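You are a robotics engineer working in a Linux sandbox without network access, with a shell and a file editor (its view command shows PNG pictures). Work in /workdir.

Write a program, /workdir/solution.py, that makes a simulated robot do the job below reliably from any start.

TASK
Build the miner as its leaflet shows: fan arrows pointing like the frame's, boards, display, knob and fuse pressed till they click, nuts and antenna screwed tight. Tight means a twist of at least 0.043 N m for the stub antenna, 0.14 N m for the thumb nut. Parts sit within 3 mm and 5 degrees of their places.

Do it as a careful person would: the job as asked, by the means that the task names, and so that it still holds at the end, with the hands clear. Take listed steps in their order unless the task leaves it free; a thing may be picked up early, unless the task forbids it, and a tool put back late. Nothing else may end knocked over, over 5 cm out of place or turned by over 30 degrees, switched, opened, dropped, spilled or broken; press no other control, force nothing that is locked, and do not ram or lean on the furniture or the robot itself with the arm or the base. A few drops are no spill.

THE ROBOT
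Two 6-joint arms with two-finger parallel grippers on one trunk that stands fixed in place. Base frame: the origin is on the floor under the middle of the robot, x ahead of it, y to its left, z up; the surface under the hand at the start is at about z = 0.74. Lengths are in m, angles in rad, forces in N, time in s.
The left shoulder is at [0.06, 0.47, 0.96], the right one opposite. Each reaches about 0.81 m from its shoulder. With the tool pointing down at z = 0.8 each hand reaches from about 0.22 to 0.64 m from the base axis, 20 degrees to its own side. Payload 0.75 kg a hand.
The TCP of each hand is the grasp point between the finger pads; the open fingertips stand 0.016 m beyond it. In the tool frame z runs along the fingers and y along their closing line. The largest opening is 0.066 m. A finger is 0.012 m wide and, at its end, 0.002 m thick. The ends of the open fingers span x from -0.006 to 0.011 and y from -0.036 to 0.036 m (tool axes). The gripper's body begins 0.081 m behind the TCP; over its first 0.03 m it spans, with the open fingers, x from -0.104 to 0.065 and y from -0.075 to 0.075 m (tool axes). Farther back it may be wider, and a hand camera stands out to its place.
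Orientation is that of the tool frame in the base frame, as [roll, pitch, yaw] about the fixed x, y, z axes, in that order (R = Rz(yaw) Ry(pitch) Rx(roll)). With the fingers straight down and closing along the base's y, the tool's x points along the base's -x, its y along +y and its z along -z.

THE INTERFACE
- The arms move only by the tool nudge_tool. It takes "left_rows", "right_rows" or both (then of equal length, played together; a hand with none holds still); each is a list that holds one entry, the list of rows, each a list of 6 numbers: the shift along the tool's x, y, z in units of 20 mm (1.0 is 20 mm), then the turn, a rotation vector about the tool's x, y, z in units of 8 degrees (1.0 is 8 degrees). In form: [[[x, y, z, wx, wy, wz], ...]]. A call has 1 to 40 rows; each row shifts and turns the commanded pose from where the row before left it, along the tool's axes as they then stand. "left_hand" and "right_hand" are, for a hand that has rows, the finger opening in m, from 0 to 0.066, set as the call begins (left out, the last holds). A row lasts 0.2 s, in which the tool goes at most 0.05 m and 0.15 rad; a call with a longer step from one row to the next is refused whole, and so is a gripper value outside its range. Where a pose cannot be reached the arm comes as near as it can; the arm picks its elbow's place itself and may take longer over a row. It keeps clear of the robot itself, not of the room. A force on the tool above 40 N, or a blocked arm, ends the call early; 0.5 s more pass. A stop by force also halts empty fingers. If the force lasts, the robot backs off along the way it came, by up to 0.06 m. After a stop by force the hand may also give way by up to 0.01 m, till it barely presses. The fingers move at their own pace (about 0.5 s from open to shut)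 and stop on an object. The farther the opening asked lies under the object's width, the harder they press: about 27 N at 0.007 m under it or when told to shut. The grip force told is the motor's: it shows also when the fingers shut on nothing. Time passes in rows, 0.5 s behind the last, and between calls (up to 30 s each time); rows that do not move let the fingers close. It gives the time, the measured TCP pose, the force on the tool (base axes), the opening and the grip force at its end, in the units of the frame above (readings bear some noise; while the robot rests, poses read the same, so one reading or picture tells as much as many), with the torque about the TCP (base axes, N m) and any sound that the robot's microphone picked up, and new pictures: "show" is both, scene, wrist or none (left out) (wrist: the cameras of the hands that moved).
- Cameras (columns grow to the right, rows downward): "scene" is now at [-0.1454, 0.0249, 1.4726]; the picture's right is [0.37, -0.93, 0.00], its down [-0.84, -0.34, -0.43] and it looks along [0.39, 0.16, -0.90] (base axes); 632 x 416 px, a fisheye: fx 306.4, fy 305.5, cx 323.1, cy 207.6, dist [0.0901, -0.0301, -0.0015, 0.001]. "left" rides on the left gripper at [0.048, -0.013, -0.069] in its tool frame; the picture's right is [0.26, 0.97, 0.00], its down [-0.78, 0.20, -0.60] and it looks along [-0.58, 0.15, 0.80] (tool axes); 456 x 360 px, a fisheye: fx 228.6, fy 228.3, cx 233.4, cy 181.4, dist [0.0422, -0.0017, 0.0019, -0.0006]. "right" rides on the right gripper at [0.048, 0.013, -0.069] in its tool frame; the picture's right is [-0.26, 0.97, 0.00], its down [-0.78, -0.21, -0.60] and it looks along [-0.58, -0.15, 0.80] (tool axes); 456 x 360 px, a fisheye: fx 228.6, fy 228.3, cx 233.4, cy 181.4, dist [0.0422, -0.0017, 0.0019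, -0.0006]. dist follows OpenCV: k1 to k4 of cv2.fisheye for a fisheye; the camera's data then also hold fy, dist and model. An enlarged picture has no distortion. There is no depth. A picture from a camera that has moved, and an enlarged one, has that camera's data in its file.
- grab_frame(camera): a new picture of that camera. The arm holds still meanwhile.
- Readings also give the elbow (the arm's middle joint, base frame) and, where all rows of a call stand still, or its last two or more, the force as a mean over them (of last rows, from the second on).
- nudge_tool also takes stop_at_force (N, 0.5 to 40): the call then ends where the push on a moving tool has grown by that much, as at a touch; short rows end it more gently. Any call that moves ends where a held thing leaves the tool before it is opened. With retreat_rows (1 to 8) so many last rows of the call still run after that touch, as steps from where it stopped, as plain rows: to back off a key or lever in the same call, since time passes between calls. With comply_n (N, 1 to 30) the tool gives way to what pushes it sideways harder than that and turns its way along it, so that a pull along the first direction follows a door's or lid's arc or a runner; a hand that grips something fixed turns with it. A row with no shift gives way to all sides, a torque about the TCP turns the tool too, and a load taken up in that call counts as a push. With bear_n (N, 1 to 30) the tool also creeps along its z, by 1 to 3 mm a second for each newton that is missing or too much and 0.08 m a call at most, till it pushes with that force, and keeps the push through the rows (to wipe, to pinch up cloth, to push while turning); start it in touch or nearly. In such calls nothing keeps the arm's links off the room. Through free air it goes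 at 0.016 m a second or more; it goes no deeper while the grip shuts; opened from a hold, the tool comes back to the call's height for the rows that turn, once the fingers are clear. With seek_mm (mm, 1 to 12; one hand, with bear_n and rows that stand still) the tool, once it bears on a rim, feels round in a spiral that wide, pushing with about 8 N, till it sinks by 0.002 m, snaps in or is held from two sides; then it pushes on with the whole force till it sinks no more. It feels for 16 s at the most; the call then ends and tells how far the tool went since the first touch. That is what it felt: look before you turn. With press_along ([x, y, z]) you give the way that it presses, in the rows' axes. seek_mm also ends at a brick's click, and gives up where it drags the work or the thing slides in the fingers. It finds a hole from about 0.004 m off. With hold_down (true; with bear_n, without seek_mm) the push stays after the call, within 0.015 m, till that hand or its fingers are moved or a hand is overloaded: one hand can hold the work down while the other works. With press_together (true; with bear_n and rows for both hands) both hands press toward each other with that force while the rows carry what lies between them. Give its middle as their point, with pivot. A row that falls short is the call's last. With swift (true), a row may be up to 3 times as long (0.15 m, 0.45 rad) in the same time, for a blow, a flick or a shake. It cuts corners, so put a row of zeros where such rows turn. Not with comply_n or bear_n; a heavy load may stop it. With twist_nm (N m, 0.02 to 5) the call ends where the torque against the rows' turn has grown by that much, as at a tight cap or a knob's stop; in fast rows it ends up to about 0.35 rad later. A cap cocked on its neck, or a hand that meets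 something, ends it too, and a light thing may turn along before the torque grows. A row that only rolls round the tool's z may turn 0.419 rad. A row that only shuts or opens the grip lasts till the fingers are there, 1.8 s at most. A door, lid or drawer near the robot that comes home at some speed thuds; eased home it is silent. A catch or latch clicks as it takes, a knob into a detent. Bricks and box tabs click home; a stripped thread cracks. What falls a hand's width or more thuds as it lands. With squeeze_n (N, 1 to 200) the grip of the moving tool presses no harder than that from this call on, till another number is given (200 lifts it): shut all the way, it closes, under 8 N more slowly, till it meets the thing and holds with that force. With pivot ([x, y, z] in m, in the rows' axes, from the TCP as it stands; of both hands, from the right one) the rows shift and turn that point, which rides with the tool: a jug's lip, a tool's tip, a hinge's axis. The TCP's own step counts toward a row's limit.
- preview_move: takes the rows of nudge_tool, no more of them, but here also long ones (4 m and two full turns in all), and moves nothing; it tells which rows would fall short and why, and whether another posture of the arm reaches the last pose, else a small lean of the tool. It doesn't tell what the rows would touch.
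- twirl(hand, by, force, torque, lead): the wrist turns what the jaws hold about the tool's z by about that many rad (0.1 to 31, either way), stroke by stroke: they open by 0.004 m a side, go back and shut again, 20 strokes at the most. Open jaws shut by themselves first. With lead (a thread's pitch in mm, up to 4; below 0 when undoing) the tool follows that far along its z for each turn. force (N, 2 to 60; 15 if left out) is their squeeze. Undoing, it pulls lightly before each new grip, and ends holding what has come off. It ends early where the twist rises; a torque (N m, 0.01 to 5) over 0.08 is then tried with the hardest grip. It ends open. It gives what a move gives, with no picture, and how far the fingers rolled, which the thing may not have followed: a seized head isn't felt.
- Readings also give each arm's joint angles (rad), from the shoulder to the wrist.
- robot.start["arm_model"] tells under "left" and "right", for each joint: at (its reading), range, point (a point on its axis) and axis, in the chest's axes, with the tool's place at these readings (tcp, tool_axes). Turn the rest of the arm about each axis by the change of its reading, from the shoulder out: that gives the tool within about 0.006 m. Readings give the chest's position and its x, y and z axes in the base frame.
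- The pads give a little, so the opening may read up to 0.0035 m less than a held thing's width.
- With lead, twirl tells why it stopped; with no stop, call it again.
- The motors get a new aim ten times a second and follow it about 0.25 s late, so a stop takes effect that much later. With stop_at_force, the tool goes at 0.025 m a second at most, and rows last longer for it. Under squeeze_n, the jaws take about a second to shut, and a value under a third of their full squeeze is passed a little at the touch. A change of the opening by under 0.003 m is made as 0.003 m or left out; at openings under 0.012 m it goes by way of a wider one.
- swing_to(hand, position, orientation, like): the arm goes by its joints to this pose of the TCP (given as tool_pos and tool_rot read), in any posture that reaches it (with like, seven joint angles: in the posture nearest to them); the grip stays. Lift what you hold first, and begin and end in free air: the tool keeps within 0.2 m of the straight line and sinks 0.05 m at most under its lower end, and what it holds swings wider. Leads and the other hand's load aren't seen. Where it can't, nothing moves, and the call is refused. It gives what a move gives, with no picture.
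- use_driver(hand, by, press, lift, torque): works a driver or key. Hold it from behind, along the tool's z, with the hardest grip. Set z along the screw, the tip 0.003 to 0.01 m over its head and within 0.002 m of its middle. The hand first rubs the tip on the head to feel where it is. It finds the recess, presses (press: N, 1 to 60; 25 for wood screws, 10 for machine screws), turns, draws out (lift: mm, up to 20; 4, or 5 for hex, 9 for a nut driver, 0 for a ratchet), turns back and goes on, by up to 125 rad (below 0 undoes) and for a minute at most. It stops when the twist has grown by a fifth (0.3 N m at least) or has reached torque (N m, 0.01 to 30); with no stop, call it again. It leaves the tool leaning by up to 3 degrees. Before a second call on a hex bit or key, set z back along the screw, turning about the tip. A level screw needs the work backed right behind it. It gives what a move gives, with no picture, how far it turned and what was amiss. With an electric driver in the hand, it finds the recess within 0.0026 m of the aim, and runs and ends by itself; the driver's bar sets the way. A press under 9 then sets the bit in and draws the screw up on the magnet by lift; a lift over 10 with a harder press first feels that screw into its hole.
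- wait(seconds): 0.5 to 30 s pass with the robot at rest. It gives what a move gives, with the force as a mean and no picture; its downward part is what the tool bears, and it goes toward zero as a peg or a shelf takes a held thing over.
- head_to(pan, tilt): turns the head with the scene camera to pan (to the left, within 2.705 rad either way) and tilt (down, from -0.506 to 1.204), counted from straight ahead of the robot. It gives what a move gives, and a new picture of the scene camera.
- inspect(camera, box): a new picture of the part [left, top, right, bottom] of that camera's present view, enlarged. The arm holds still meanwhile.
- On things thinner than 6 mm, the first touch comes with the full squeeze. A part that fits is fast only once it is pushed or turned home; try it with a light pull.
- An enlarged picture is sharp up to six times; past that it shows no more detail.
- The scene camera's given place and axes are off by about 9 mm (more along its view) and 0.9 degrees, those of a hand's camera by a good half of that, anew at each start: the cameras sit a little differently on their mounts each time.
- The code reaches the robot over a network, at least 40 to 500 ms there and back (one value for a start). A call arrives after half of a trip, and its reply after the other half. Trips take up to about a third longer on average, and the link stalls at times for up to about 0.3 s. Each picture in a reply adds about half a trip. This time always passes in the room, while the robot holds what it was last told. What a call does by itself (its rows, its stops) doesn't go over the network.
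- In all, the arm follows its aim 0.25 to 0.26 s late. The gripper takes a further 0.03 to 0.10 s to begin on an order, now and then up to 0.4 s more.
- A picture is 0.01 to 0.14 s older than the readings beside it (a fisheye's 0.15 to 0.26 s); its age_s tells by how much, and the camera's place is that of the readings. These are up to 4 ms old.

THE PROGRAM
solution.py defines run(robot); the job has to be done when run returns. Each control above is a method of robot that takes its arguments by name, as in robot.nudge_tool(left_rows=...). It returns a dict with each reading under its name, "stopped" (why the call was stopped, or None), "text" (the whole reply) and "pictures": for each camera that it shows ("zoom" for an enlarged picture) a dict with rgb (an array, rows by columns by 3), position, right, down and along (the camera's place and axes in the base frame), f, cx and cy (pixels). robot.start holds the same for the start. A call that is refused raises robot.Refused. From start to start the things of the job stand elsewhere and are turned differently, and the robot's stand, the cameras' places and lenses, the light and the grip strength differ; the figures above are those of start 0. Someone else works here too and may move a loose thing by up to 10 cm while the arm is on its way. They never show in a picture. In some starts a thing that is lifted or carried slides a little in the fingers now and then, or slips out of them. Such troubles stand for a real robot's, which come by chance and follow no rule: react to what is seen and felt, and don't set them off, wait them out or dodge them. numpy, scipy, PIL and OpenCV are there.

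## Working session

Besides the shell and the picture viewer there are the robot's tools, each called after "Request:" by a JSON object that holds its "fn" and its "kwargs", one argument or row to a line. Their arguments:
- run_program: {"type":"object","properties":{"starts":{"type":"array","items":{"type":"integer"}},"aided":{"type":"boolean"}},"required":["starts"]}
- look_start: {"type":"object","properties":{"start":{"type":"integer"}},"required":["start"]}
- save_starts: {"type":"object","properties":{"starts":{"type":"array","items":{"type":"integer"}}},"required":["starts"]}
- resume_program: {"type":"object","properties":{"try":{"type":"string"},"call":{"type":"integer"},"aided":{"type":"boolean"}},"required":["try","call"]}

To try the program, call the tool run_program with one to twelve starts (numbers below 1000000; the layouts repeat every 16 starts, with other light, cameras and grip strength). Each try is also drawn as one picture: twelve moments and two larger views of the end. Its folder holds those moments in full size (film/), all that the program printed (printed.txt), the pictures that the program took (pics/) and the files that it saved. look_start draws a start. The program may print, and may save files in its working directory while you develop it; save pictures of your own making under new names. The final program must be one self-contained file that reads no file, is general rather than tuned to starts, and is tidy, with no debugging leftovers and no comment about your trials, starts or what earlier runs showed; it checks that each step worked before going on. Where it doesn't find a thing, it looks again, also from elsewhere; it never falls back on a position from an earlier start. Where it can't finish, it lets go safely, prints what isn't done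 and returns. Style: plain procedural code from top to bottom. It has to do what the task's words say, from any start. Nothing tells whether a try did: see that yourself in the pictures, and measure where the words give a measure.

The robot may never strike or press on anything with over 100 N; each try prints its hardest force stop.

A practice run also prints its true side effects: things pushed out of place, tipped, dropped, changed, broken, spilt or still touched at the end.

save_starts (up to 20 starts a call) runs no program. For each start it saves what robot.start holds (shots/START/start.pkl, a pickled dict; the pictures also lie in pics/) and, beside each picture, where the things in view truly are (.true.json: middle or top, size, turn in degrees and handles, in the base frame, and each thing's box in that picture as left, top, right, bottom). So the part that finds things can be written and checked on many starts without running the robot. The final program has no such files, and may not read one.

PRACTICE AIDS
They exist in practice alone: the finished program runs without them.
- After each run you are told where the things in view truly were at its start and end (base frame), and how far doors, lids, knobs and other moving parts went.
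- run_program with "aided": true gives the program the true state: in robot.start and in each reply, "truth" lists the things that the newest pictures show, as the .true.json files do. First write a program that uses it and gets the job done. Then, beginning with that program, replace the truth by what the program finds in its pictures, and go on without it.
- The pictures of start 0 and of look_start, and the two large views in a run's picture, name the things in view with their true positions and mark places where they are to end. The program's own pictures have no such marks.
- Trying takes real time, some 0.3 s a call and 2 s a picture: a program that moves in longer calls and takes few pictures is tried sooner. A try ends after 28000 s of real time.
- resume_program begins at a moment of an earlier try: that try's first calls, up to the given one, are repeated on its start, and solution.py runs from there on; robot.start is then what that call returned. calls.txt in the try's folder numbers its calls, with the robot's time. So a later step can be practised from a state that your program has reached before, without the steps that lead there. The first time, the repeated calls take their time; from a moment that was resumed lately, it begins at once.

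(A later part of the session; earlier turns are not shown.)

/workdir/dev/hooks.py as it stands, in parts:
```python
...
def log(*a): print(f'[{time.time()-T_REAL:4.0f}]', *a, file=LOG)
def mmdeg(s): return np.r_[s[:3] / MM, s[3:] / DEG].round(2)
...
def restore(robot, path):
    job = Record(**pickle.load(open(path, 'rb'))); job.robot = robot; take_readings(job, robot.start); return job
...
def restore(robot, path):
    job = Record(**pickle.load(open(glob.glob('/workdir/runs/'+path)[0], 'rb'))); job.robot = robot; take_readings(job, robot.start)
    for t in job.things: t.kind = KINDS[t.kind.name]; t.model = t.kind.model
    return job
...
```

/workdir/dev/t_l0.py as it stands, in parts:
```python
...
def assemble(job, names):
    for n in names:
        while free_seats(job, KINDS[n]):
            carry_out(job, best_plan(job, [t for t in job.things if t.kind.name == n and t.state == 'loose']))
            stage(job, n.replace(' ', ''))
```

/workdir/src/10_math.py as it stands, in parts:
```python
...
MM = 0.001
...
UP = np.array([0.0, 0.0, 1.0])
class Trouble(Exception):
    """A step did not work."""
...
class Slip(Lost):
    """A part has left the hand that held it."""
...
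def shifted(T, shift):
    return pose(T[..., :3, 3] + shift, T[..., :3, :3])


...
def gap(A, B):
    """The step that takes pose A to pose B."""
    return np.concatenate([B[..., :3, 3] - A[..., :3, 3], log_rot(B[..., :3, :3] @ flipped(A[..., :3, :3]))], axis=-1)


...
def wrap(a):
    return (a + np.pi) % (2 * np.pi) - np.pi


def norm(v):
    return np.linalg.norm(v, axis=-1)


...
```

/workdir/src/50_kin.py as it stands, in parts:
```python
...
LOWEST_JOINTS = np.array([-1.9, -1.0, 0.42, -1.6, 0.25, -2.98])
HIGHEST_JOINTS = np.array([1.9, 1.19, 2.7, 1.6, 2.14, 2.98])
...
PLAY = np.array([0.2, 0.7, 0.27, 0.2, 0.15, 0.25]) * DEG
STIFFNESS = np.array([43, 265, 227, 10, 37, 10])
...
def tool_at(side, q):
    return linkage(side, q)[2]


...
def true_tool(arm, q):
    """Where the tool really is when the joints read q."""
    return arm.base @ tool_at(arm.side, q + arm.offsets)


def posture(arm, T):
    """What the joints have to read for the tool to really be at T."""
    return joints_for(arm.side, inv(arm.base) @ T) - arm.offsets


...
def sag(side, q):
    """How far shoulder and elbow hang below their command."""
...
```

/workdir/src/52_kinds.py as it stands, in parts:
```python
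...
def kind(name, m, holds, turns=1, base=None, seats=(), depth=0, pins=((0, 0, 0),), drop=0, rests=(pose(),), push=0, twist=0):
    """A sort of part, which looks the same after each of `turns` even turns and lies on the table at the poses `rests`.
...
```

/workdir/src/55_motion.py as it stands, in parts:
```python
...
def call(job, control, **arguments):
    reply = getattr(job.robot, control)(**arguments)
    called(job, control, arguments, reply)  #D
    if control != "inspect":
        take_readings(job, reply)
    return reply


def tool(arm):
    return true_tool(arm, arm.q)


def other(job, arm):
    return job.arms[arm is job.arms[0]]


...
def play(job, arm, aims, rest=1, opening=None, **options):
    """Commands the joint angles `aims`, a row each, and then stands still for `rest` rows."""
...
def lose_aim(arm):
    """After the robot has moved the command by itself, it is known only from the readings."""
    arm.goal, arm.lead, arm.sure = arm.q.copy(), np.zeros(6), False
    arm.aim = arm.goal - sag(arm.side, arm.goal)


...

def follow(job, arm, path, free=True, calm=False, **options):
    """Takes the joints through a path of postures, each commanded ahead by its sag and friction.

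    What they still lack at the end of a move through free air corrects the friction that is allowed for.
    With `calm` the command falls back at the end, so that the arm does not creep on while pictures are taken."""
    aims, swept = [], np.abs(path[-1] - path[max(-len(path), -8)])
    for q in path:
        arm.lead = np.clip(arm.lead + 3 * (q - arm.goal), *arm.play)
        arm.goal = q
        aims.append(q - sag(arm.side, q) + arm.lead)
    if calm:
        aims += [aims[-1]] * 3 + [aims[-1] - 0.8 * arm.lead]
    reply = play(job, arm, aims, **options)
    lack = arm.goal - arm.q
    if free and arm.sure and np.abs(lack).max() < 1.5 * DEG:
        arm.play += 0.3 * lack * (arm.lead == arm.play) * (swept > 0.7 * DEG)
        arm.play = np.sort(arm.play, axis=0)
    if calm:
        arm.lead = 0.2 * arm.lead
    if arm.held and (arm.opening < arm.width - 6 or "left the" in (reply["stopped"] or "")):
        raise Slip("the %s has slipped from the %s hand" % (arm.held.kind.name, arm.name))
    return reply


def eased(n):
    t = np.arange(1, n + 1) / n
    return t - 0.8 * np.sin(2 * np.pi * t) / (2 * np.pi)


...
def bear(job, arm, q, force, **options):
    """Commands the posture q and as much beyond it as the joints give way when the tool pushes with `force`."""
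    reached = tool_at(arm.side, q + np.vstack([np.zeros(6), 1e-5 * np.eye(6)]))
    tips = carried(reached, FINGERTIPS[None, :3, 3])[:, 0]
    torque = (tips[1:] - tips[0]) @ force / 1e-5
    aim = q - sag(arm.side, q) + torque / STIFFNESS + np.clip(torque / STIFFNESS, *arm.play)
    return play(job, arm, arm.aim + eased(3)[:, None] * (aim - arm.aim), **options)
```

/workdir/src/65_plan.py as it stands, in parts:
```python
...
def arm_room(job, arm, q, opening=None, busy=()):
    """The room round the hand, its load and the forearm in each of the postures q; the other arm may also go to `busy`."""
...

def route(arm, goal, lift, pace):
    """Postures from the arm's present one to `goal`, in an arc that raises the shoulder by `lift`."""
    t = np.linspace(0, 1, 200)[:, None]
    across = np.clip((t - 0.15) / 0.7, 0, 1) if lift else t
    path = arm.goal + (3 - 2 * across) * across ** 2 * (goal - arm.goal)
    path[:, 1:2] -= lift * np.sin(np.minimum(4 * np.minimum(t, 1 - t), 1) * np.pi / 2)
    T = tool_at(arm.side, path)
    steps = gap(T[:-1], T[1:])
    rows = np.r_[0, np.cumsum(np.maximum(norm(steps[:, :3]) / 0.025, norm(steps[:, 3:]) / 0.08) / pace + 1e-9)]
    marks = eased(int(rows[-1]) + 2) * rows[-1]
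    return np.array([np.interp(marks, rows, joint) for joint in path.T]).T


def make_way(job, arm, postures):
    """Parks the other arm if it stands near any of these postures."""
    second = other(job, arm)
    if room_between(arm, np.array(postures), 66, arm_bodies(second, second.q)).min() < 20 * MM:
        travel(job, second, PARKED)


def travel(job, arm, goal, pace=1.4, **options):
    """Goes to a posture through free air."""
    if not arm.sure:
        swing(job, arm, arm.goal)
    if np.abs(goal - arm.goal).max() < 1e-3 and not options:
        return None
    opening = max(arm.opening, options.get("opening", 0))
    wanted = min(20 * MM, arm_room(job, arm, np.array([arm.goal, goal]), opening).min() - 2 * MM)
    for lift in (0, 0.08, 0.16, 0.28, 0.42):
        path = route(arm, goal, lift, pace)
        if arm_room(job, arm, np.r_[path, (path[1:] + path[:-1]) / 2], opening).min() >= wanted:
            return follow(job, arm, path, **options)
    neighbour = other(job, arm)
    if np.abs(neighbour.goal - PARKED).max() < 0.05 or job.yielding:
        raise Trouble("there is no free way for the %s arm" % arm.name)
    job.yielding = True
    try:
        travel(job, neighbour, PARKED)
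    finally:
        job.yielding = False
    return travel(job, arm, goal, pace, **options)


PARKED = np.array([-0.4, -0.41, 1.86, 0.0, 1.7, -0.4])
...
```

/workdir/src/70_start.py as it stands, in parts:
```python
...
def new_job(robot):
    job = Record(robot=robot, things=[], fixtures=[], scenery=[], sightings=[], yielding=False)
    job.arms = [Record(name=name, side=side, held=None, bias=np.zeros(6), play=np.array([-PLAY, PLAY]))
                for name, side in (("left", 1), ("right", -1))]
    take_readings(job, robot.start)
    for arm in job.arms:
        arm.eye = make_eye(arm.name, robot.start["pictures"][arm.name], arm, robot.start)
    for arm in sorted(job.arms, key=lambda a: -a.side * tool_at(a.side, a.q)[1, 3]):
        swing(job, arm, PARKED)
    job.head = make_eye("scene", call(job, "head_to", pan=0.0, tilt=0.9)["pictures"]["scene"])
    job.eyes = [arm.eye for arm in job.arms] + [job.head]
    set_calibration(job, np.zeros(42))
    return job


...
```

```bash
cd /workdir && cat src/75_handle.py dev/hooks.py dev/t_l0.py build.py dev/lg.sh; cat /tmp/t.py
```

```text
# ---------------------------------------------------------------- picking up and setting down

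def on_table(k, T):
    """The pose in which a thing seen at T rests on the bare table, or T itself if it lies on something."""
    for rest in k.rests:
        for turned in k.turns[:2]:
            upright = T @ inv(rest @ turned)
            if tilt(upright) < 3 * DEG and abs(upright[2, 3] - TABLE) < 4 * MM:
                return pose((*upright[:2, 3], TABLE), rz(heading(upright))) @ rest @ turned
    return T


def look_at(job, arm, thing):
    """Where a loose thing is, by the camera of the hand that is over it."""
    level = 0.7 if not thing.kind.rests or on_table(thing.kind, thing.T) is not thing.T else 2.5
    shot, T = shoot(job, arm.eye, apply(thing.T, thing.model.outline), 9), thing.T
    for slack in (12, 4) if shot else ():
        item = sought(thing.model, T, spread((slack / 2, slack / 2, 1.5), (level, level, slack / 2)), slack)
        locate(job, arm, [shot], [item], known_things(job, [thing]))
        T = item.T
        if slack < 5 and item.score > 0.42:
            return T
    raise Lost("the %s is not where it was" % thing.kind.name)


def widest_opening(job, arm, T, width, skip, most=20):
    """How wide the fingers may be opened about a thing at the tool pose T."""
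    scene = obstacles(job, skip)
    openings = [min(o, 66) for o in np.linspace(width + most, least_opening(width), 4)]
    rooms = [distances(carried(T, hand_dots(arm.side, round(o))[0]), scene).min() for o in openings]
    return next((o for o, room in zip(openings, rooms) if room > min(4 * MM, rooms[-1] - 0.5 * MM)), openings[-1])


def way_out(T):
    """The direction nearest to straight up in which the fingers slide off a thing."""
    return unit(UP - T[2, 1] * T[:3, 1])


def pick(job, plan):
    arm, thing, k = plan.arm, plan.thing, plan.thing.kind
    grasp, width, height = k.grasps[plan.grasp], k.widths[plan.grasp], clearance(thing)
    thing.T = thing.T @ plan.start
    T = thing.T @ grasp
    over = posture(arm, shifted(T, height * MM * way_out(T)))
    make_way(job, arm, [over, posture(arm, T)])
    travel(job, arm, over, calm=True, opening=widest_opening(job, arm, true_tool(arm, over), width, [], 45))
    seen = look_at(job, arm, thing)
    shift, thing.T = gap(thing.T, seen), on_table(k, seen)
    if len(k.turns) > 2:
        seen = pose(seen[:3, 3], thing.T[:3, :3] @ rz(-shift[5]))
    elif not k.rests:
        seen = pose(seen[:3, 3], rz(heading(seen)))
    T = seen @ grasp
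    opening = widest_opening(job, arm, thing.T @ grasp, width, [thing])
    line(job, arm, shifted(T, (height - 8) * MM * way_out(T)), opening=opening)
    arm.bias = 1.2 * MM * np.r_[-UP, 0, 0, 0]
    arrive(job, arm, T, 9 * MM * way_out(T), FINGERTIPS[:3, 3] + np.array([[-10, 0, 0], [10, 0, 0]]) * MM, 1.3, 1.0, 4)
    actual = gap(pose(), inv(T) @ tool(arm))
    set_fingers(job, arm, 0)
    log('  gripped', k.name, round(arm.opening, 1), 'of', width, arm.squeeze, mmdeg(actual))  #D
    if not width - 4.5 < arm.opening < width + 1.5:
        let_go(job, arm, opening, height)
        raise Lost("the fingers missed the %s" % k.name)
    arm.held, arm.width, thing.state = thing, width, "held"
    arm.grip = inv(grasp @ moved(pose(), actual * (1, 0, 1, 0, 1, 0)))
    line(job, arm, raised(true_tool(arm, arm.goal), 38), pace=6, free=False)


def let_go(job, arm, opening, height):
    arm.held = None
    set_fingers(job, arm, opening, rows=3)
    line(job, arm, shifted(tool(arm), height * MM * way_out(tool(arm))), pace=6, free=False)


def in_hand(arm):
    return sought(arm.held.model, tool(arm) @ arm.grip, spread((2.5, 1, 2.5), (2, 4, 2), tool(arm)[:3, :3]), 6)


def set_down(job, arm, spot):
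    thing = arm.held
    over = posture(arm, raised(spot, 28) @ inv(arm.grip))
    make_way(job, arm, [over, posture(arm, spot @ inv(arm.grip))])
    travel(job, arm, over, pace=1.0, calm=True)
    part = in_hand(arm)
    shots = [shoot(job, eye, apply(part.T, thing.model.outline)) for eye in (arm.eye, job.head)]
    locate(job, arm, [s for s in shots if s], [part])
    if part.score > 0.4:
        arm.grip = inv(tool(arm)) @ part.T
    T = spot @ inv(arm.grip)
    sunk = max(0, (true_tool(arm, arm.goal) - tool(arm))[2, 3] / MM)
    line(job, arm, raised(T, 6 + sunk), raised(T, sunk - 4), pace=4, free=False)
    line(job, arm, raised(T, -3), pace=2, free=False)
    thing.T, thing.state = pose((*(tool(arm) @ arm.grip)[:2, 3], spot[2, 3]), spot[:3, :3]), "loose"
    let_go(job, arm, widest_opening(job, arm, T, arm.width, [thing], 14), clearance(thing))


# ---------------------------------------------------------------- fitting a part

def move_assembly(job, base, T):
    """Takes over a new sighting of one fitted thing for all of them."""
    frame = T @ inv(base.T) @ job.frame.T
    change = pose((*frame[:2, 3], TABLE), rz(heading(frame))) @ inv(job.frame.T)
    for thing in job.things:
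        if thing.state == "fitted":
            thing.T = change @ thing.T


def measure(job, work, part, slack):
    """Looks at a part and at its seat with all three cameras. Gives the part's pose on the seat."""
    k, base = work.thing.kind, work.base
    mouth = raised(work.local @ work.seat, min(k.depth, max(0, (part.T - work.local @ work.seat)[2, 3] / MM)))
    points = np.vstack([apply(part.T, k.model.outline), apply(mouth, k.model.outline[::2])])
    shots = [shoot(job, eye, points, 26) for eye in (other(job, work.arm).eye, job.head, work.arm.eye)]
    target = sought(base.model, work.local, spread((slack / 2, slack / 2, 1.2), (0.4, 0.4, slack / 5)), slack)
    change = work.local @ inv(base.T)
    around = [(t.model, change @ t.T) for t in job.things if t.state == "fitted" and t is not base and t is not work.thing]
    for _ in range(2):
        locate(job, work.arm, [s for s in shots if s], [part, target], around)
        if max(norm(item.step[:3]) / MM + norm(item.step[3:]) / DEG for item in (part, target)) < 2.5:
            break
        part.slack = target.slack = 3
    if target.score < 0.4:
        raise Lost("the %s is not where it was" % base.kind.name)
    move_assembly(job, base, target.T)
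    work.local = target.T
    return inv(work.local @ work.seat) @ part.T


def measure_held(job, work, slack):
    arm = work.arm
    part = in_hand(arm)
    placed_at = measure(job, work, part, slack)
    if part.score < 0.33:
        raise Trouble("the %s is not seen in the hand" % work.thing.kind.name)
    log('  grip change', mmdeg(gap(pose(), inv(tool(arm) @ arm.grip) @ part.T)), 'on seat', mmdeg(gap(pose(), placed_at)))  #D
    if len(work.thing.kind.turns) > 2:
        part.T = part.T @ at(R=rz(-heading(inv(tool(arm) @ arm.grip) @ part.T)))
    arm.grip = inv(tool(arm)) @ part.T
    return placed_at


def over_seat(work, mm):
    """The tool pose that holds the part so high over its seat."""
    return raised(work.local @ work.seat, mm) @ inv(work.arm.grip)


def pin_errors(k, placed_at):
    """How far the worst pin is beside its place, and how high the highest is over it, in millimetres."""
    error = (apply(placed_at, k.pins) - k.pins) / MM
    return norm(error[:, :2]).max(), error[:, 2].max()


def enter(job, work):
    """Lines the held part up over its seat and dips it in, gently and as often as it takes."""
    arm, k = work.arm, work.thing.kind
    arm.bias = 1.2 * MM * np.r_[-UP, 0, 0, 0]
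    for attempt in range(9):
        T = over_seat(work, k.depth + 3)
        around = unit(np.cross(UP, T[:3, 3] - shoulder(arm.side)))
        arrive(job, arm, T, 9 * MM * UP + 4 * MM * around, apply(arm.grip, k.pins), 0.6, 2.0, 6, UP)
        line(job, arm, raised(true_tool(arm, arm.goal), (T - tool(arm))[2, 3] / MM - 3 - min(5, k.depth)), pace=3, free=False)
        log('  poke', attempt, pin_errors(k, inv(work.local @ work.seat) @ tool(arm) @ arm.grip), arm.force)  #D
        aside, height = pin_errors(k, measure_held(job, work, 3))
        log('  poked', aside, height - k.depth)  #D
        if height < k.depth - 2.2 or (height < k.depth - 1 and aside < 0.7):
            return
        line(job, arm, raised(true_tool(arm, arm.goal), 8), pace=4, free=False)
    raise Trouble("the %s does not go in" % k.name)


def lower(job, work, height):
    """Slides the held part down in its guides. Gives how much it lacks of being `height` over its seat."""
    arm = work.arm
    while True:
        left = (tool(arm) - over_seat(work, height))[2, 3] / MM
        step = min(left, 22)
        if left < 0.6:
            return left
        sunk = (tool(arm) - true_tool(arm, arm.goal))[2, 3] / MM
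        line(job, arm, moved(over_seat(work, height + left - step - np.clip(sunk, 0.5, 2)), arm.bias * (1, 1, 0, 1, 1, 1)),
             pace=5, free=False)
        lack = (tool(arm) - over_seat(work, height))[2, 3] / MM
        log('  lower', round(left, 1), '->', round(lack, 1), mmdeg(gap(over_seat(work, height), tool(arm))), arm.force)  #D
        if step == left or lack > left - step + 5:
            return lack


def press(job, arm, most):
    """Pushes down, harder and harder, till it clicks."""
    q, clicked = arm.q.copy(), False
    for force in np.arange(10, most + 1, 6):
        start = tool(arm)[2, 3]
        reply = bear(job, arm, posture(arm, raised(true_tool(arm, q), (start - true_tool(arm, q)[2, 3]) / MM)), -force * UP, rest=2)
        clicked = "snap" in reply["text"] or "click" in reply["text"]
        log('  press', force, mmdeg(gap(true_tool(arm, q), tool(arm))), arm.force, clicked)  #D
        if clicked or reply["stopped"]:
            break
    if arm.sure:
        arm.goal, arm.lead = posture(arm, raised(true_tool(arm, q), (tool(arm) - true_tool(arm, q))[2, 3] / MM)), np.zeros(6)
        bear(job, arm, arm.goal, 0 * UP)
    return clicked


def fit_part(job, plan):
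    arm, thing, k = plan.arm, plan.thing, plan.thing.kind
    base = fitted(job, k.base)[0]
    work = Record(arm=arm, thing=thing, base=base, local=base.T, seat=k.seats[plan.place] @ plan.turned)
    busy = [posture(arm, over_seat(work, mm)) for mm in (k.depth + 12, 0, k.depth / 2, k.depth + 40)]
    make_way(job, arm, busy)
    travel(job, arm, posture(arm, over_seat(work, k.depth + 30)), pace=1.0, rest=0)
    line(job, arm, over_seat(work, k.depth + 12), pace=5, calm=True)
    watch(job, other(job, arm), apply(raised(work.local @ work.seat, k.depth + 5), k.pins), busy)
    stage(job, 'hover', work)  #D
    measure_held(job, work, 6)
    enter(job, work)
    stage(job, 'entered', work)  #D
    finish_part(job, work, plan.place)


def finish_part(job, work, place):
    arm, thing, k = work.arm, work.thing, work.thing.kind
    lower(job, work, k.drop)
    if k.push:
        press(job, arm, k.push)
    if k.twist:
        screw(job, work)
    thing.T, thing.state, thing.place = work.base.T @ work.seat, "fitted", place
    let_go(job, arm, widest_opening(job, arm, over_seat(work, k.drop), arm.width, [thing], 12), max(clearance(thing), 40))
    part = sought(k.model, work.local @ work.seat, spread(2, 2), 5)
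    placed_at = measure(job, work, part, 4)
    log('  FITTED', k.name, mmdeg(gap(pose(), placed_at)), round(part.score, 2))  #D


def carry_out(job, plan):
    log('PLAN', plan.thing.kind.name, plan.arm.name, 'grasp', plan.grasp, 'cost', round(plan.cost, 1), None if plan.spot is None else plan.spot[:2, 3])  #D
    pick(job, plan)
    if plan.spot is None:
        fit_part(job, plan)
    else:
        set_down(job, plan.arm, plan.spot)


def bring_frame(job):
    """Moves the frame to where both hands reach it, first clearing that place."""
    place, in_the_way = work_place(job)
    if place is None:
        return
    for thing in in_the_way:
        carry_out(job, ferry_plan(job, thing, resting_spots(thing.kind), lambda spots: handy(job, thing, spots), [(FRAME, place)]))
    carry_out(job, ferry_plan(job, job.frame, place[None], lambda spots: np.zeros(1)))
    job.frame.state = "fitted"


def handy(job, thing, spots):
    return np.min([spot_costs(arm, thing, spots).min(1) for arm in job.arms], axis=0)



# ======== development aids (not part of the final program)
import pickle, time, os, sys
np.set_printoptions(precision=2, suppress=True, linewidth=220)
LOG = open('log.txt', 'w', buffering=1); T_REAL = time.time(); NPIC = [0]
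def log(*a): print(f'[{time.time()-T_REAL:4.0f}]', *a, file=LOG)
def mmdeg(s): return np.r_[s[:3] / MM, s[3:] / DEG].round(2)
def called(job, control, arguments, reply):
    job.calls = getattr(job, 'calls', 0) + 1; job.reply = reply
    extra = [l for l in reply['text'].split('\n') if l and not l.startswith(('clock', 'left_', 'right_', 'chest', 'head', 'left joints', 'right joints'))]
    if (reply['stopped'] or extra) and control not in ('inspect', 'head_to'): log('  call', job.calls, control, reply['stopped'], ' | '.join(extra)[:400])
def checkpoint(job, name):
    d = {k: v for k, v in vars(job).items() if k not in ('robot', 'reply')}
    pickle.dump(d, open(f'cp_{name}.pkl', 'wb')); log('checkpoint', name, 'call', job.calls)
def restore(robot, path):
    job = Record(**pickle.load(open(path, 'rb'))); job.robot = robot; take_readings(job, robot.start); return job
def gam(im, g=0.65): return (255 * (im / 255.) ** g).astype(np.uint8)
def overlay(shot, items, k=2, others=()):
    im = cv2.resize(gam(shot.rgb), None, fx=k, fy=k, interpolation=cv2.INTER_CUBIC)
    for n, (m, T) in enumerate(items):
        e = edge_samples(m, T, shot, [x for j, x in enumerate(items) if j != n] + list(others), 700)
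        for u, v in (e.uv + 0.5) * k - 0.5: cv2.circle(im, (int(round(u * 16)), int(round(v * 16))), 9, [(255, 0, 255), (0, 255, 255), (255, 0, 0), (0, 80, 255)][n % 4], -1, cv2.LINE_AA, 4)
    return im
def show(name, shot, items=(), others=()):
    if shot is None: return
    NPIC[0] += 1; cv2.imwrite(f'o{NPIC[0]:03d}_{name}.jpg', overlay(shot, items, 1.5, others)[..., ::-1])
def keep(name, shot, **kw):
    if shot is None: return
    NPIC[0] += 1
    pickle.dump(dict(picture=dict(rgb=shot.rgb, f=shot.f, cx=shot.centre[0], cy=shot.centre[1]), T=shot.T, eye=shot.eye.name, **kw), open(f's{NPIC[0]:03d}_{name}.pkl', 'wb'))
TRACE=[]
def trace(job, arm, *a):
    TRACE.append((arm.name, arm.q.copy(), arm.aim.copy(), *a))
def dump_trace(): pickle.dump(TRACE, open('trace.pkl','wb'))
def true_things(job, layout=0):
    tr=pickle.load(open('/workdir/dev/truth.pkl','rb'))[layout]
    out=[(t['name'],pose((*t['centre'][:2],t['foot_top_z'][0]),rz(t['yaw']*DEG))) for t in tr]
    A=landmark(job,0)@inv(out[0][1])
    return [(n,A@T) for n,T in out]
def log_locate(job, shots, items, terms, around):
    for j, it in enumerate(items):
        log('    locate', j, mmdeg(it.step), ' '.join(f'{s.eye.name[0]}:{t.found.score:.2f}/{t.found.count}/w{t.weight:.1f}' for s, t in zip(shots, terms[j::len(items)])))
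    ims=[]
    for k, s in enumerate(shots):
        ims.append(overlay(s, [(t.item.model, t.found.T) for t in terms[k*len(items):(k+1)*len(items)]], 632 / s.size[0], list(around) + hands(job)))
    NPIC[0] += 1; cv2.imwrite(f'o{NPIC[0]:03d}_c{job.calls}.jpg', np.hstack(ims)[..., ::-1])
    pickle.dump(dict(shots=[dict(picture=dict(rgb=s.rgb, f=s.f, cx=s.centre[0], cy=s.centre[1]), T=s.T, eye=s.eye.name) for s in shots],
        items=[(NAME_OF.get(len(i.model.corners)), i.T, i.step) for i in items], around=[(NAME_OF.get(len(m.corners)), T) for m, T in around], hands=[(a.side, a.opening, tool(a)) for a in job.arms]), open(f's{NPIC[0]:03d}.pkl', 'wb'))
NAME_OF={len(k.model.corners):k.name for k in KINDS.values()}
def stage(job, name, work=None):
    job.work = work; checkpoint(job, f'{job.calls:04d}_{name}')
def restore(robot, path):
    job = Record(**pickle.load(open(glob.glob('/workdir/runs/'+path)[0], 'rb'))); job.robot = robot; take_readings(job, robot.start)
    for t in job.things: t.kind = KINDS[t.kind.name]; t.model = t.kind.model
    return job
import glob
def guarded(f):
    def run(robot):
        try: f(robot)
        except Exception:
            import traceback; t = traceback.format_exc().split('\n'); log('ERROR', ' < '.join(l.strip().split(', ',1)[1] for l in t[::-1] if l.startswith('  File')), '::', t[-2]); print(t[-2])
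    return run
def layout0(robot):
    job = Record(**pickle.load(open('/workdir/runs/020_start0/cp_cal.pkl', 'rb'))); job.robot = robot; take_readings(job, robot.start)
    for a in job.arms: a.play = np.array([-PLAY, PLAY]); a.bias = np.zeros(6)
    NAMES={'miner frame':'frame','case fan':'fan','fan guard':'fan guard','copper bus bar':'bus bar','side panel':'side panel','top deck':'deck','hash board':'hash board','thumb nut':'thumb nut','control board':'control board'}
    job.things = []
    for n, T in true_things(job):
        if n == 'copper bus bar': T = T @ at(R=rz(90*DEG))
        if n == 'hash board': T = T @ at(0, 4.6, 0, rx(2.8*DEG)); T[2,3]=TABLE+5*MM
        if n in('fan guard','side panel'): T[2,3]=TABLE+5*MM
        job.things.append(new_thing(NAMES[n], T))
    S = pickle.load(open('/workdir/dev/Tsmall.pkl', 'rb'))
    for n in ('knob', 'antenna', 'display'): job.things.append(new_thing(n, on_table(KINDS[n], S[n])))
    job.things.append(new_thing('fuse', pose((.2517, -.147, TABLE), rz(96.8*DEG)) @ FUSE_FLAT))
    job.frame = job.things[0]; job.frame.state = 'fitted'; job.frame.T = landmark(job, 0)
    A = landmark(job, 0) @ inv(true_things(job)[0][1])
    job.fixtures = [(PANEL_RACK, A @ at(444, 283, 740, rz(-96*DEG))), (BOARD_RACK, A @ at(248, 243, 740, rz(-103*DEG))), (HOLDER, S['holder'])]
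    job.scenery = [(model([box(WHITE, 630, 800, -120, 330, 740, 1050)]), pose()), (model([box(WHITE, -25, 25, -12, 12, 0, 14)]), at(357, -187, 740, rz(-62*DEG)))]
    return job
def assemble(job, names):
    for n in names:
        while free_seats(job, KINDS[n]):
            carry_out(job, best_plan(job, [t for t in job.things if t.kind.name == n and t.state == 'loose']))
            stage(job, n.replace(' ', ''))
"""build.py [dev tail ...]: concatenates src into solution.py; without a tail, the lines marked #D are left out."""
import glob,sys,re
src=''.join(open(f).read() for f in sorted(glob.glob('/workdir/src/*.py')))
if len(sys.argv)>1:
    src+=open('/workdir/dev/hooks.py').read()+''.join('\n'+(open(f).read() if f.endswith('.py') else f) for f in sys.argv[1:] if f!='-')
else:
    src=''.join(l for l in src.splitlines(True) if not l.rstrip().endswith('#D')).rstrip()+'\n'
compile(src,'solution.py','exec')
open('/workdir/solution.py','w').write(src)
#!/bin/bash
# lg.sh RUN [egrep -v pattern]: compact log
f=$(ls -d /workdir/runs/$1* | tail -1)/log.txt
grep -Ev "${2:-checkpoint|lower|watch|stops so far}" $f | sed -E 's/np.float64\(([-0-9]*\.[0-9]{0,2})[0-9e-]*\)/\1/g; s/([0-9]\.[0-9]{2})[0-9]+/\1/g; s/ +/ /g; s/\[ /[/g' | awk '/ arrive /{n=split($0,a," "); printf "%s%s", (p?" ":"   arr "), a[n]; p=1; next} {if(p)print ""; p=0; print}' | cut -c1-${3:-170}
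@guarded
def run(robot):
    job = restore(robot, '035*/cp_0356*')
    for t in job.things:
        if t.state == 'fitted' and t.kind.name == 'hash board': t.T = raised(t.T, 2.5)
        if t.kind.name == 'side panel': t.T = shifted(t.T, np.array([-.012, .004, 0]))
        if t.kind.name == 'bus bar': t.T = t.T @ at(R=rz(90*DEG))
    job.fixtures[0] = (PANEL_RACK, shifted(job.fixtures[0][1], np.array([-.012, .004, 0])))
    assemble(job, ['bus bar', 'side panel', 'deck'])
```

```bash
cd /workdir && python3 - <<'EOF'
import re
p='src/55_motion.py'; s=open(p).read()
old=s[s.index('def follow('):s.index('def eased(')]
new='''def follow(job, arm, path, calm=False, **options):
    """Takes the joints through a path of postures, each commanded ahead by its sag and friction.

    With `calm` the command falls back at the end, so that the arm does not creep on while pictures are taken."""
    aims = []
    for q in path:
        arm.lead = np.clip(arm.lead + 3 * (q - arm.goal), -PLAY, PLAY)
        arm.goal = q
        aims.append(q - sag(arm.side, q) + arm.lead)
    if calm:
        aims += [aims[-1]] * 3 + [aims[-1] - 0.8 * arm.lead]
        arm.lead = 0.2 * arm.lead
    reply = play(job, arm, aims, **options)
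    if arm.held and (arm.opening < arm.width - 6 or "left the" in (reply["stopped"] or "")):
        raise Slip("the %s has slipped from the %s hand" % (arm.held.kind.name, arm.name))
    return reply


'''
s=s.replace(old,new).replace(', free=False','').replace('np.clip(torque / STIFFNESS, *arm.play)','np.clip(torque / STIFFNESS, -PLAY, PLAY)')
open(p,'w').write(s)
p='src/75_handle.py'; s=open(p).read(); s=s.replace(', free=False',''); 
s=s.replace('''def fit_part(job, plan):''','''def screw(job, work):
    arm, k = work.arm, work.thing.kind
    for _ in range(4):
        before = tool(arm)
        reply = call(job, "twirl", hand=arm.name, by=20, force=15, torque=1.5 * k.twist, lead=1.0)
        log('  twirl', mmdeg(gap(before, tool(arm))), arm.opening, reply['text'])  #D
        lose_aim(arm)
        break


def fit_part(job, plan):''')
open(p,'w').write(s)
p='src/70_start.py'; s=open(p).read(); s=s.replace(', play=np.array([-PLAY, PLAY]))\n                for name',')\n                for name'); open(p,'w').write(s)
p='src/65_plan.py'; s=open(p).read()
old=s[s.index('def route('):s.index('def make_way(')]
new='''def route(arm, goal, rise, lift, pace):
    """Postures from the arm's present one to `goal`, in an arc that raises the tool by `rise` and the shoulder by `lift`."""
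    t = np.linspace(0, 1, 200)[:, None]
    across = np.clip((t - 0.15) / 0.7, 0, 1) if rise or lift else t
    path = arm.goal + (3 - 2 * across) * across ** 2 * (goal - arm.goal)
    arc = np.sin(np.minimum(4 * np.minimum(t, 1 - t), 1) * np.pi / 2)
    higher = path + wrap(posture(arm, shifted(true_tool(arm, path), rise * MM * arc * UP)) - path)
    path = np.clip(higher, np.minimum(path, LOWEST_JOINTS + 0.06), np.maximum(path, HIGHEST_JOINTS - 0.06))
    path[:, 1:2] -= lift * arc
    T = tool_at(arm.side, path)
    steps = gap(T[:-1], T[1:])
    rows = np.r_[0, np.cumsum(np.maximum(norm(steps[:, :3]) / 0.025, norm(steps[:, 3:]) / 0.08) / pace + 1e-9)]
    marks = eased(int(rows[-1]) + 2) * rows[-1]
    return np.array([np.interp(marks, rows, joint) for joint in path.T]).T


'''
s=s.replace(old,new)
old=s[s.index('    for lift in (0, 0.08'):s.index('    job.yielding = True')]
new='''    tried = []
    for rise, lift in ((0, 0), (35, 0), (0, 0.12), (70, 0), (40, 0.15), (110, 0), (0, 0.3), (80, 0.2), (40, 0.4), (120, 0.35)):
        path = route(arm, goal, rise, lift, pace)
        tried.append((arm_room(job, arm, np.r_[path, (path[1:] + path[:-1]) / 2], opening).min(), path))
        if tried[-1][0] >= wanted:
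            return follow(job, arm, path, **options)
    neighbour = other(job, arm)
    if np.abs(neighbour.goal - PARKED).max() < 0.05 or job.yielding:
        room, path = max(tried, key=lambda t: t[0])
        if room < min(wanted - 2 * MM, 8 * MM):
            raise Trouble("there is no free way for the %s arm" % arm.name)
        return follow(job, arm, path, **options)
'''
s=s.replace(old,new)
open(p,'w').write(s)
EOF
ls runs/037_start0 | grep cp_; tail -5 runs/037_start0/log.txt | cut -c1-200; sed -n 1,3p runs/037_start0/calls.txt | cut -c1-200; tail -3 runs/037_start0/calls.txt | cut -c1-200
```

```text
cp_0371_hover.pkl
cp_0383_entered.pkl
cp_0389_busbar.pkl
cp_0403_hover.pkl
cp_0414_entered.pkl
cp_0420_busbar.pkl
[  55]   gripped side panel 2.0 of 3.2 26.9 [-0.41  0.22  0.27 -0.07 -0.13  0.04]
[  56]   call 428 nudge_tool None stops so far: 1, the hardest at 41 N
[  58]   call 429 nudge_tool None stops so far: 1, the hardest at 41 N
[  58]   call 430 nudge_tool None stops so far: 1, the hardest at 41 N
[  58] ERROR line 1127, in travel < line 1637, in fit_part < line 1665, in carry_out < line 1769, in assemble < line 1780, in run < line 1743, in run :: <run_path>.Trouble: there is no free way for th
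1 1.9 s swing_to
2 4.3 s swing_to
3 5.9 s head_to
428 1073.9 s nudge_tool
429 1082.7 s nudge_tool
430 1083.8 s nudge_tool
```

View /workdir/start0/pics/000_scene.png

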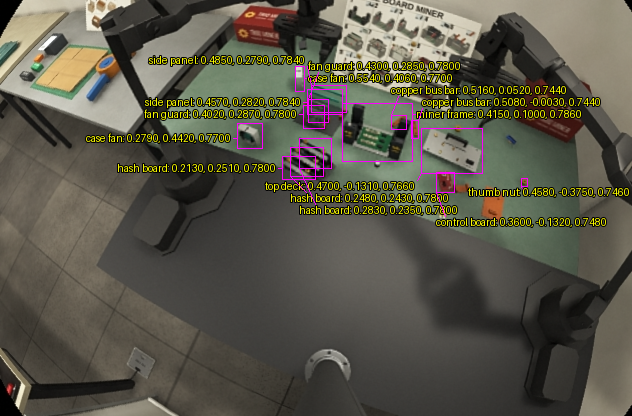

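```bash
cd /workdir && sed -i 's/ if l and not l.startswith((.clock./ if l and not l.startswith(("stops so far", "clock"/; s/"clock".,/"clock",/' dev/hooks.py && grep -n "stops so far" dev/hooks.py | cut -c1-220; cat > /tmp/t.py <<'EOF'
@guarded
def run(robot):
    job = restore(robot, '037*/cp_0420*')
    assemble(job, ['side panel', 'deck', 'thumb nut'])
EOF
python3 build.py dev/t_l0.py /tmp/t.py
```

```text
10:    extra = [l for l in reply['text'].split('\n') if l and not l.startswith(("stops so far", "clock", 'left_', 'right_', 'chest', 'head', 'left joints', 'right joints'))]
```

Request:
{"fn": "resume_program", "kwargs": {
  "try": "037_start0",
  "call": 420
}}

```text
start 0: the program ran to its end; ended at 1559 s after 179 calls; force stops 0; side effects: none; picture: runs/038_start0/film.png
truly, at the start (base frame, m): miner frame middle [0.415, 0.1, 0.786], turned -90.0 degrees; case fan middle [0.554, 0.406, 0.77], turned -65.0 degrees; case fan middle [0.279, 0.442, 0.77], turned -6.0 degrees; fan guard middle [0.402, 0.287, 0.78], turned -96.0 degrees; fan guard middle [0.43, 0.285, 0.78], turned -96.0 degrees; copper bus bar middle [0.508, -0.003, 0.744], turned 111.0 degrees; copper bus bar middle [0.516, 0.052, 0.744], turned -116.0 degrees; side panel middle [0.457, 0.282, 0.784], turned -96.0 degrees; side panel middle [0.485, 0.279, 0.784], turned -96.0 degrees; top deck middle [0.47, -0.131, 0.766], turned -95.0 degrees; hash board middle [0.213, 0.251, 0.78], turned -103.0 degrees; hash board middle [0.248, 0.243, 0.78], turned -103.0 degrees; hash board middle [0.283, 0.235, 0.78], turned -103.0 degrees; thumb nut middle [0.458, -0.375, 0.746], turned -81.0 degrees; thumb nut middle [0.565, -0.134, 0.746], turned 134.0 degrees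; control board middle [0.36, -0.132, 0.748], turned 22.0 degrees
truly, at the end (base frame, m): miner frame middle [0.275, 0.037, 0.786], turned 92.0 degrees; case fan middle [0.273, 0.103, 0.784], turned 92.0 degrees; case fan middle [0.278, -0.03, 0.784], turned 92.0 degrees; fan guard middle [0.273, 0.118, 0.789], turned -178.0 degrees; fan guard middle [0.278, -0.044, 0.789], turned 2.0 degrees; copper bus bar middle [0.276, 0.007, 0.819], turned 92.0 degrees; copper bus bar middle [0.274, 0.066, 0.819], turned 92.0 degrees; side panel middle [0.236, 0.035, 0.785], turned 92.0 degrees; side panel middle [0.315, 0.038, 0.785], turned 92.0 degrees; top deck middle [0.275, 0.037, 0.838], turned 92.0 degrees; hash board middle [0.301, 0.038, 0.786], turned 92.0 degrees; hash board middle [0.279, 0.037, 0.786], turned 92.0 degrees; hash board middle [0.257, 0.036, 0.786], turned 91.0 degrees; thumb nut middle [0.344, -0.029, 0.746], turned 74.0 degrees; thumb nut middle [0.235, 0.106, 0.836], turned 160.0 degrees; control board middle [0.36, -0.132, 0.748], turned 22.0 degrees
<run_path>.Lost: the frame is not where it was
```

```bash
cd /workdir && dev/lg.sh 038 'checkpoint|lower|watch|locate' 330
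```

```text
[37] PLAN side panel left grasp 0 cost 0.0 None
   arr 1.2
[42] gripped side panel 2.0 of 3.2 27.2 [1.13 0.17 0.59 -0.08 0.09 0.29]
[56] grip change [1.23 0.04 0.75 -0.22 -0.14 0.1 ] on seat [-0.38 1.75 90.41 -0.2 -0.05 -0.12]
   arr 2.0 1.1 1.7 0.9 1.7 0.8
[61] poke 0 (0.79, 73.18) [0.7 -0.4 0.8]
[63] grip change [-0.48 0.4 -0.85 0.25 -0.07 -0.02] on seat [-0. -0.4 71.99 0.09 0.04 0.02]
[63] poked 0.42 -5.76
[70] FITTED side panel [0.39 -0.74 0.34 -0.3 -0.07 0.06] 0.84
[70] PLAN side panel left grasp 0 cost 0.0 None
   arr 1.0
[75] gripped side panel 2.0 of 3.2 27.5 [0.11 0.97 0.36 -0.09 0.02 0.06]
[85] grip change [0.26 0.29 0.13 -0.13 0.12 0.03] on seat [-0.11 2.9 89.22 -0.05 0.07 -0.17]
   arr 1.0 0.9 0.6
[88] poke 0 (0.33, 73.96) [0.9 -0.6 1.1]
[90] grip change [-0.02 0.29 -0.78 0.07 0.12 0.03] on seat [-0.19 -0.12 73.24 0.03 0.06 0.2 ]
[90] poked 0.38 -4.49
[99] FITTED side panel [0.27 -0.25 0.43 -0.14 -0.07 0.25] 0.9
[99] PLAN deck right grasp 0 cost 0.0 None
   arr 1.0 3.0 1.3
[103] gripped deck 7.5 of 7.6 26.6 [1.19 -0.33 0.81 -0.12 0.38 -0.25]
[117] grip change [-0.49 0.39 -0. 0.22 0.04 -0.24] on seat [1.52 0.81 16.1 0.46 0.33 -0.48]
   arr 2.2 1.0 1.5 1.8 1.0 1.9
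[124] poke 0 (0.41, 6.51) [-0.6 0.8 -0.1]
[126] grip change [0.29 0.15 -0.35 -0.01 -0.2 0.05] on seat [0.05 0.1 6.36 0.15 -0.1 -0.04]
[126] poked 0.14 -1.82
[131] FITTED deck [0.78 -0.57 0.82 0.32 -0.07 0.02] 0.8
[135] PLAN thumb nut right grasp 0 cost 0.0 None
   arr 0.6 0.8 1.8 0.6
[142] gripped thumb nut 18.8 of 19.8 26.8 [-0.35 0.4 -0.07 0.01 0.09 -0.47]
[151] grip change [0.86 0.43 0.78 -0.25 -0.16 -0.58] on seat [3.16 0.4 20.81 -0.55 0.02 -1.14]
   arr 3.3 2.6 0.9 1.1 2.3 2.3
[160] poke 0 (3.40, 7.23) [-0.2 -1.5 12. ]
[163] grip change [-0.98 -0.08 -0.73 -0.62 -1.22 -1.82] on seat [1.22 -7.99 3.98 -1.05 -1.59 0.22]
[163] poked 8.08 -2.42
[173] call 546 twirl the grip shut on nothing heard: thud | fingers rolled: 0.0 | strokes: 0 | stopped: the grip shut on nothing
[173] twirl [2.13 0.41 0.64 3.84 3.51 179.29] 0.0 clock: 1372.7
left_tool_pos: [0.37, 0.08, 0.92]
left_tool_rot: [3.13, 0.83, 1.06]
left_contact_force: [0.3, -1.1, -0.7]
left_mean force: [0.08, 0.01, -0.14]
left_torque: [-0.02, 0.0, -0.02]
left_opening: 0.01
left_finger_force: 0.0
left_joint angles: [0.58, 0.50, 0.0, 1.52, 0.90, 1.21, -1.87]
left_elbow: [0.22, 0.36, 1.19]
right_tool_pos: [0.32, -0.02, 0.84]
right_tool_rot: [3.11, -0.01, -1.54]
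right_contact_force: [-0.9, -0.2, 1.1]
right_mean force: [-0.24, -0.37, 0.31]
right_torque: [0.01, -0.03, -0.01]
right_opening: 0.0
right_finger_force: 6.0
right_joint angles: [1.03, 0.69, 0.0, 1.23, 0.01, 1.24, -0.57]
right_elbow: [0.18, -0.26, 1.15]
chest position: [-0.00, -0.00, 0.96]
chest axes: [[1.0, 0.0, 0.0], [0.0, 1.0, 0.0], [0.0, 0.0, 1.0]]
head pan, tilt: [0.0, 0.90]
heard: thud
stops so far: 1, the hardest at 41 N
fingers rolled: 0.0
strokes: 0
stopped: the grip shut on nothing
[176] FITTED thumb nut [0.41 -0.82 -0.43 0.31 0.01 0.27] 0.13
[178] PLAN thumb nut right grasp 2 cost 5.9 [0.4 0.03]
   arr 0.9
[182] gripped thumb nut 18.8 of 19.8 26.5 [-0.96 0.27 0.58 -0.11 -0.13 -0.13]
[191] PLAN thumb nut left grasp 0 cost 0.0 None
   arr 2.4 2.9 0.7
[198] gripped thumb nut 18.8 of 19.8 27.5 [-0.29 0.6 -0.23 -0.22 0.11 0.04]
[207] grip change [-0.22 0.15 0.26 -0.27 0.9 -0.11] on seat [-0.34 2.27 17.84 -0.59 0.37 -0.21]
   arr 3.0 2.5 1.3 1.8 1.5 1.0
[214] poke 0 (0.97, 4.83) [-1. 3.2 13. ]
[216] grip change [0.27 0.06 0.26 -0.99 0.39 -0.14] on seat [-0.34 0.09 4.07 -0.87 0.76 -0.15]
[216] poked 0.35 -2.33
[254] call 594 twirl None fingers rolled: 13.63 | strokes: 9
[254] twirl [-5.52 -3.57 -3.31 -2.53 3.1 -126.6 ] 30.7 clock: 1553.6
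left_tool_pos: [0.23, 0.11, 0.84]
left_tool_rot: [3.11, 0.07, -0.63]
left_contact_force: [-0.4, 1.3, 0.0]
left_mean force: [-1.45, 1.88, 0.18]
left_torque: [0.06, -0.03, 0.01]
left_opening: 0.03
left_finger_force: 0.1
left_joint angles: [1.08, 0.37, 0.0, 1.81, 0.06, 1.01, -2.72]
left_elbow: [0.13, 0.32, 1.21]
right_tool_pos: [0.32, 0.04, 0.91]
right_tool_rot: [2.86, 0.80, -0.96]
right_contact_force: [0.4, -0.1, 0.0]
right_mean force: [0.14, 0.07, 0.07]
right_torque: [-0.06, 0.0, 0.01]
right_opening: 0.03
right_finger_force: 0.1
right_joint angles: [0.84, 0.98, 0.0, 0.67, 0.82, 1.61, -1.47]
right_elbow: [0.24, -0.25, 1.07]
chest position: [-0.00, -0.00, 0.96]
chest axes: [[1.0, 0.0, 0.0], [0.0, 1.0, 0.0], [0.0, 0.0, 1.0]]
head pan, tilt: [0.0, 0.90]
stops so far: 1, the hardest at 41 N
fingers rolled: 13.63
strokes: 9
[258] ERROR line 1552, in measure < line 1669, in finish_part < line 1656, in fit_part < line 1677, in carry_out < line 1781, in assemble < line 1787, in run < line 1755, in run :: <run_path>.Lost: the frame is not where it was
```

```bash
cd /workdir && ls runs/038_start0 | grep -E '^o|cp_' | tr '\n' ' '; grep -E "locate" runs/038_start0/log.txt | tail -22 | sed -E 's/ +/ /g' | cut -c1-150; cat dev/sh.py
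```

```text
cp_0433_hover.pkl cp_0446_entered.pkl cp_0455_sidepanel.pkl cp_0466_hover.pkl cp_0476_entered.pkl cp_0485_sidepanel.pkl cp_0498_hover.pkl cp_0511_entered.pkl cp_0517_deck.pkl cp_0531_hover.pkl cp_0544_entered.pkl cp_0551_thumbnut.pkl cp_0566_thumbnut.pkl cp_0579_hover.pkl cp_0592_entered.pkl o001_c423.jpg o002_c423.jpg o003_c436.jpg o004_c446.jpg o005_c455.jpg o006_c458.jpg o007_c458.jpg o008_c469.jpg o009_c476.jpg o010_c485.jpg o011_c487.jpg o012_c487.jpg o013_c501.jpg o014_c511.jpg o015_c517.jpg o016_c520.jpg o017_c520.jpg o018_c534.jpg o019_c544.jpg o020_c544.jpg o021_c551.jpg o022_c554.jpg o023_c554.jpg o024_c562.jpg o025_c570.jpg o026_c570.jpg o027_c582.jpg o028_c592.jpg o029_c599.jpg o030_c599.jpg [ 139] locate 0 [ 0.02 0.04 -0.12 0. -0.04 -0.29] r:0.82/290/w1.0
[ 150] locate 0 [-0.43 0.86 0.78 0.16 -0.25 -0.58] l:0.61/169/w1.0 s:0.00/0/w1.0 r:0.73/263/w0.9
[ 150] locate 1 [-0.19 -0.89 -1.97 0.09 0.18 0.18] l:0.44/113/w0.8 s:0.33/252/w1.0 r:0.73/104/w0.7
[ 162] locate 0 [ 0.32 -0.74 -0.54 1.15 -0.63 -0.87] l:0.56/186/w1.0 s:0.00/0/w1.0 r:0.66/267/w1.0
[ 162] locate 1 [-2.55 -0.35 0.64 -0.18 -0.1 -1.45] l:0.36/106/w0.9 s:0.27/250/w1.0 r:0.64/67/w0.9
[ 163] locate 0 [-0.22 -0.23 -0.2 0.09 0.05 -0.95] l:0.57/186/w0.9 s:0.00/0/w1.0 r:0.66/267/w1.0
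[ 163] locate 1 [ 0.42 0.08 1.92 0.15 0.18 -0.61] l:0.70/75/w1.0 s:0.35/293/w1.0 r:0.63/61/w1.0
[ 176] locate 0 [ 0.02 -0.02 -0.08 -0. 0. -0. ] l:0.11/262/w1.0 s:0.13/136/w1.0 r:0.06/316/w1.0
[ 176] locate 1 [-0.01 -0.25 0.15 -0. -0.31 -0.27] l:0.84/94/w1.0 s:0.36/256/w1.0 r:0.64/104/w1.0
[ 180] locate 0 [-0.45 0.71 -0.87 0.11 0.11 0.29] r:0.76/298/w1.0
[ 181] locate 0 [-0.05 0.03 -0.21 0.09 0.03 0. ] r:0.76/298/w1.0
[ 187] locate 0 [-0.22 -0.05 1.11 0.35 0.46 -0.39] r:0.47/471/w1.0 s:0.63/31/w1.0
[ 196] locate 0 [ 0.53 0.47 0.24 -0.11 0. 1.46] l:0.50/588/w1.0
[ 196] locate 0 [-0.13 -0.16 -0.45 -0.04 0.03 -0.26] l:0.75/292/w1.0
[ 207] locate 0 [-0.15 -0.22 0.26 -0.9 -0.25 -0.11] r:0.48/100/w0.9 s:0.00/0/w1.0 l:0.50/236/w1.0
[ 207] locate 1 [-0.03 -0.9 0.52 -0.36 0.22 0.12] r:0.32/25/w1.0 s:0.38/256/w1.0 l:0.50/171/w1.0
[ 216] locate 0 [-0.05 0.27 0.26 -0.41 -0.98 -0.13] r:0.60/113/w0.9 s:0.00/0/w1.0 l:0.48/235/w1.0
[ 216] locate 1 [-0.32 0.31 0.88 0.17 -0.1 0.14] r:0.00/4/w1.0 s:0.40/246/w0.9 l:0.48/191/w1.0
[ 257] locate 0 [-5.87 -3.87 2.55 0.03 -0.22 0.53] r:0.67/284/w1.0 s:0.85/134/w0.9 l:0.73/310/w1.0
[ 257] locate 1 [-2.96 -2.41 -0.52 0. -0.07 0.65] r:0.00/0/w1.0 s:0.28/318/w0.9 l:0.00/0/w1.0
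[ 258] locate 0 [-0.37 -0.23 -0.01 -0.09 0.12 0.49] r:0.67/284/w1.0 s:0.84/135/w1.0 l:0.72/295/w1.0
[ 258] locate 1 [-0.96 -0.54 -0.14 -0.02 -0.02 0.29] r:0.00/3/w1.0 s:0.27/316/w1.0 l:0.06/25/w1.0
"""sh.py RUN patterns cols height: montage of a run's overlays (kept under 1600 px wide)"""
import sys,glob,cv2,numpy as np
run=sorted(glob.glob(f'/workdir/runs/{sys.argv[1]}*'))[-1] if not sys.argv[1].startswith('/') else sys.argv[1]
fs=[f for p in sys.argv[2].split(',') for f in sorted(glob.glob(f'{run}/{p}*.jpg')+glob.glob(f'{run}/{p}*.png'))]
h=int(sys.argv[3]); rows=[[]]
for f in fs:
    im=cv2.imread(f); im=cv2.resize(im,(int(im.shape[1]*h/im.shape[0]),h),interpolation=cv2.INTER_AREA); cv2.putText(im,f.split('/')[-1][:-4],(3,14),0,0.45,(0,255,255),1)
    if sum(i.shape[1] for i in rows[-1])+im.shape[1]>1600 and rows[-1]: rows.append([])
    rows[-1].append(im)
rows=[np.hstack(r) for r in rows]; w=max(r.shape[1] for r in rows)
cv2.imwrite('/workdir/dev/m.jpg',np.vstack([np.pad(r,((0,0),(0,w-r.shape[1]),(0,0))) for r in rows]))
```

```bash
cd /workdir && python3 dev/sh.py 038 'o018,o020,o027,o030' 400
```

```text
(no output)
```

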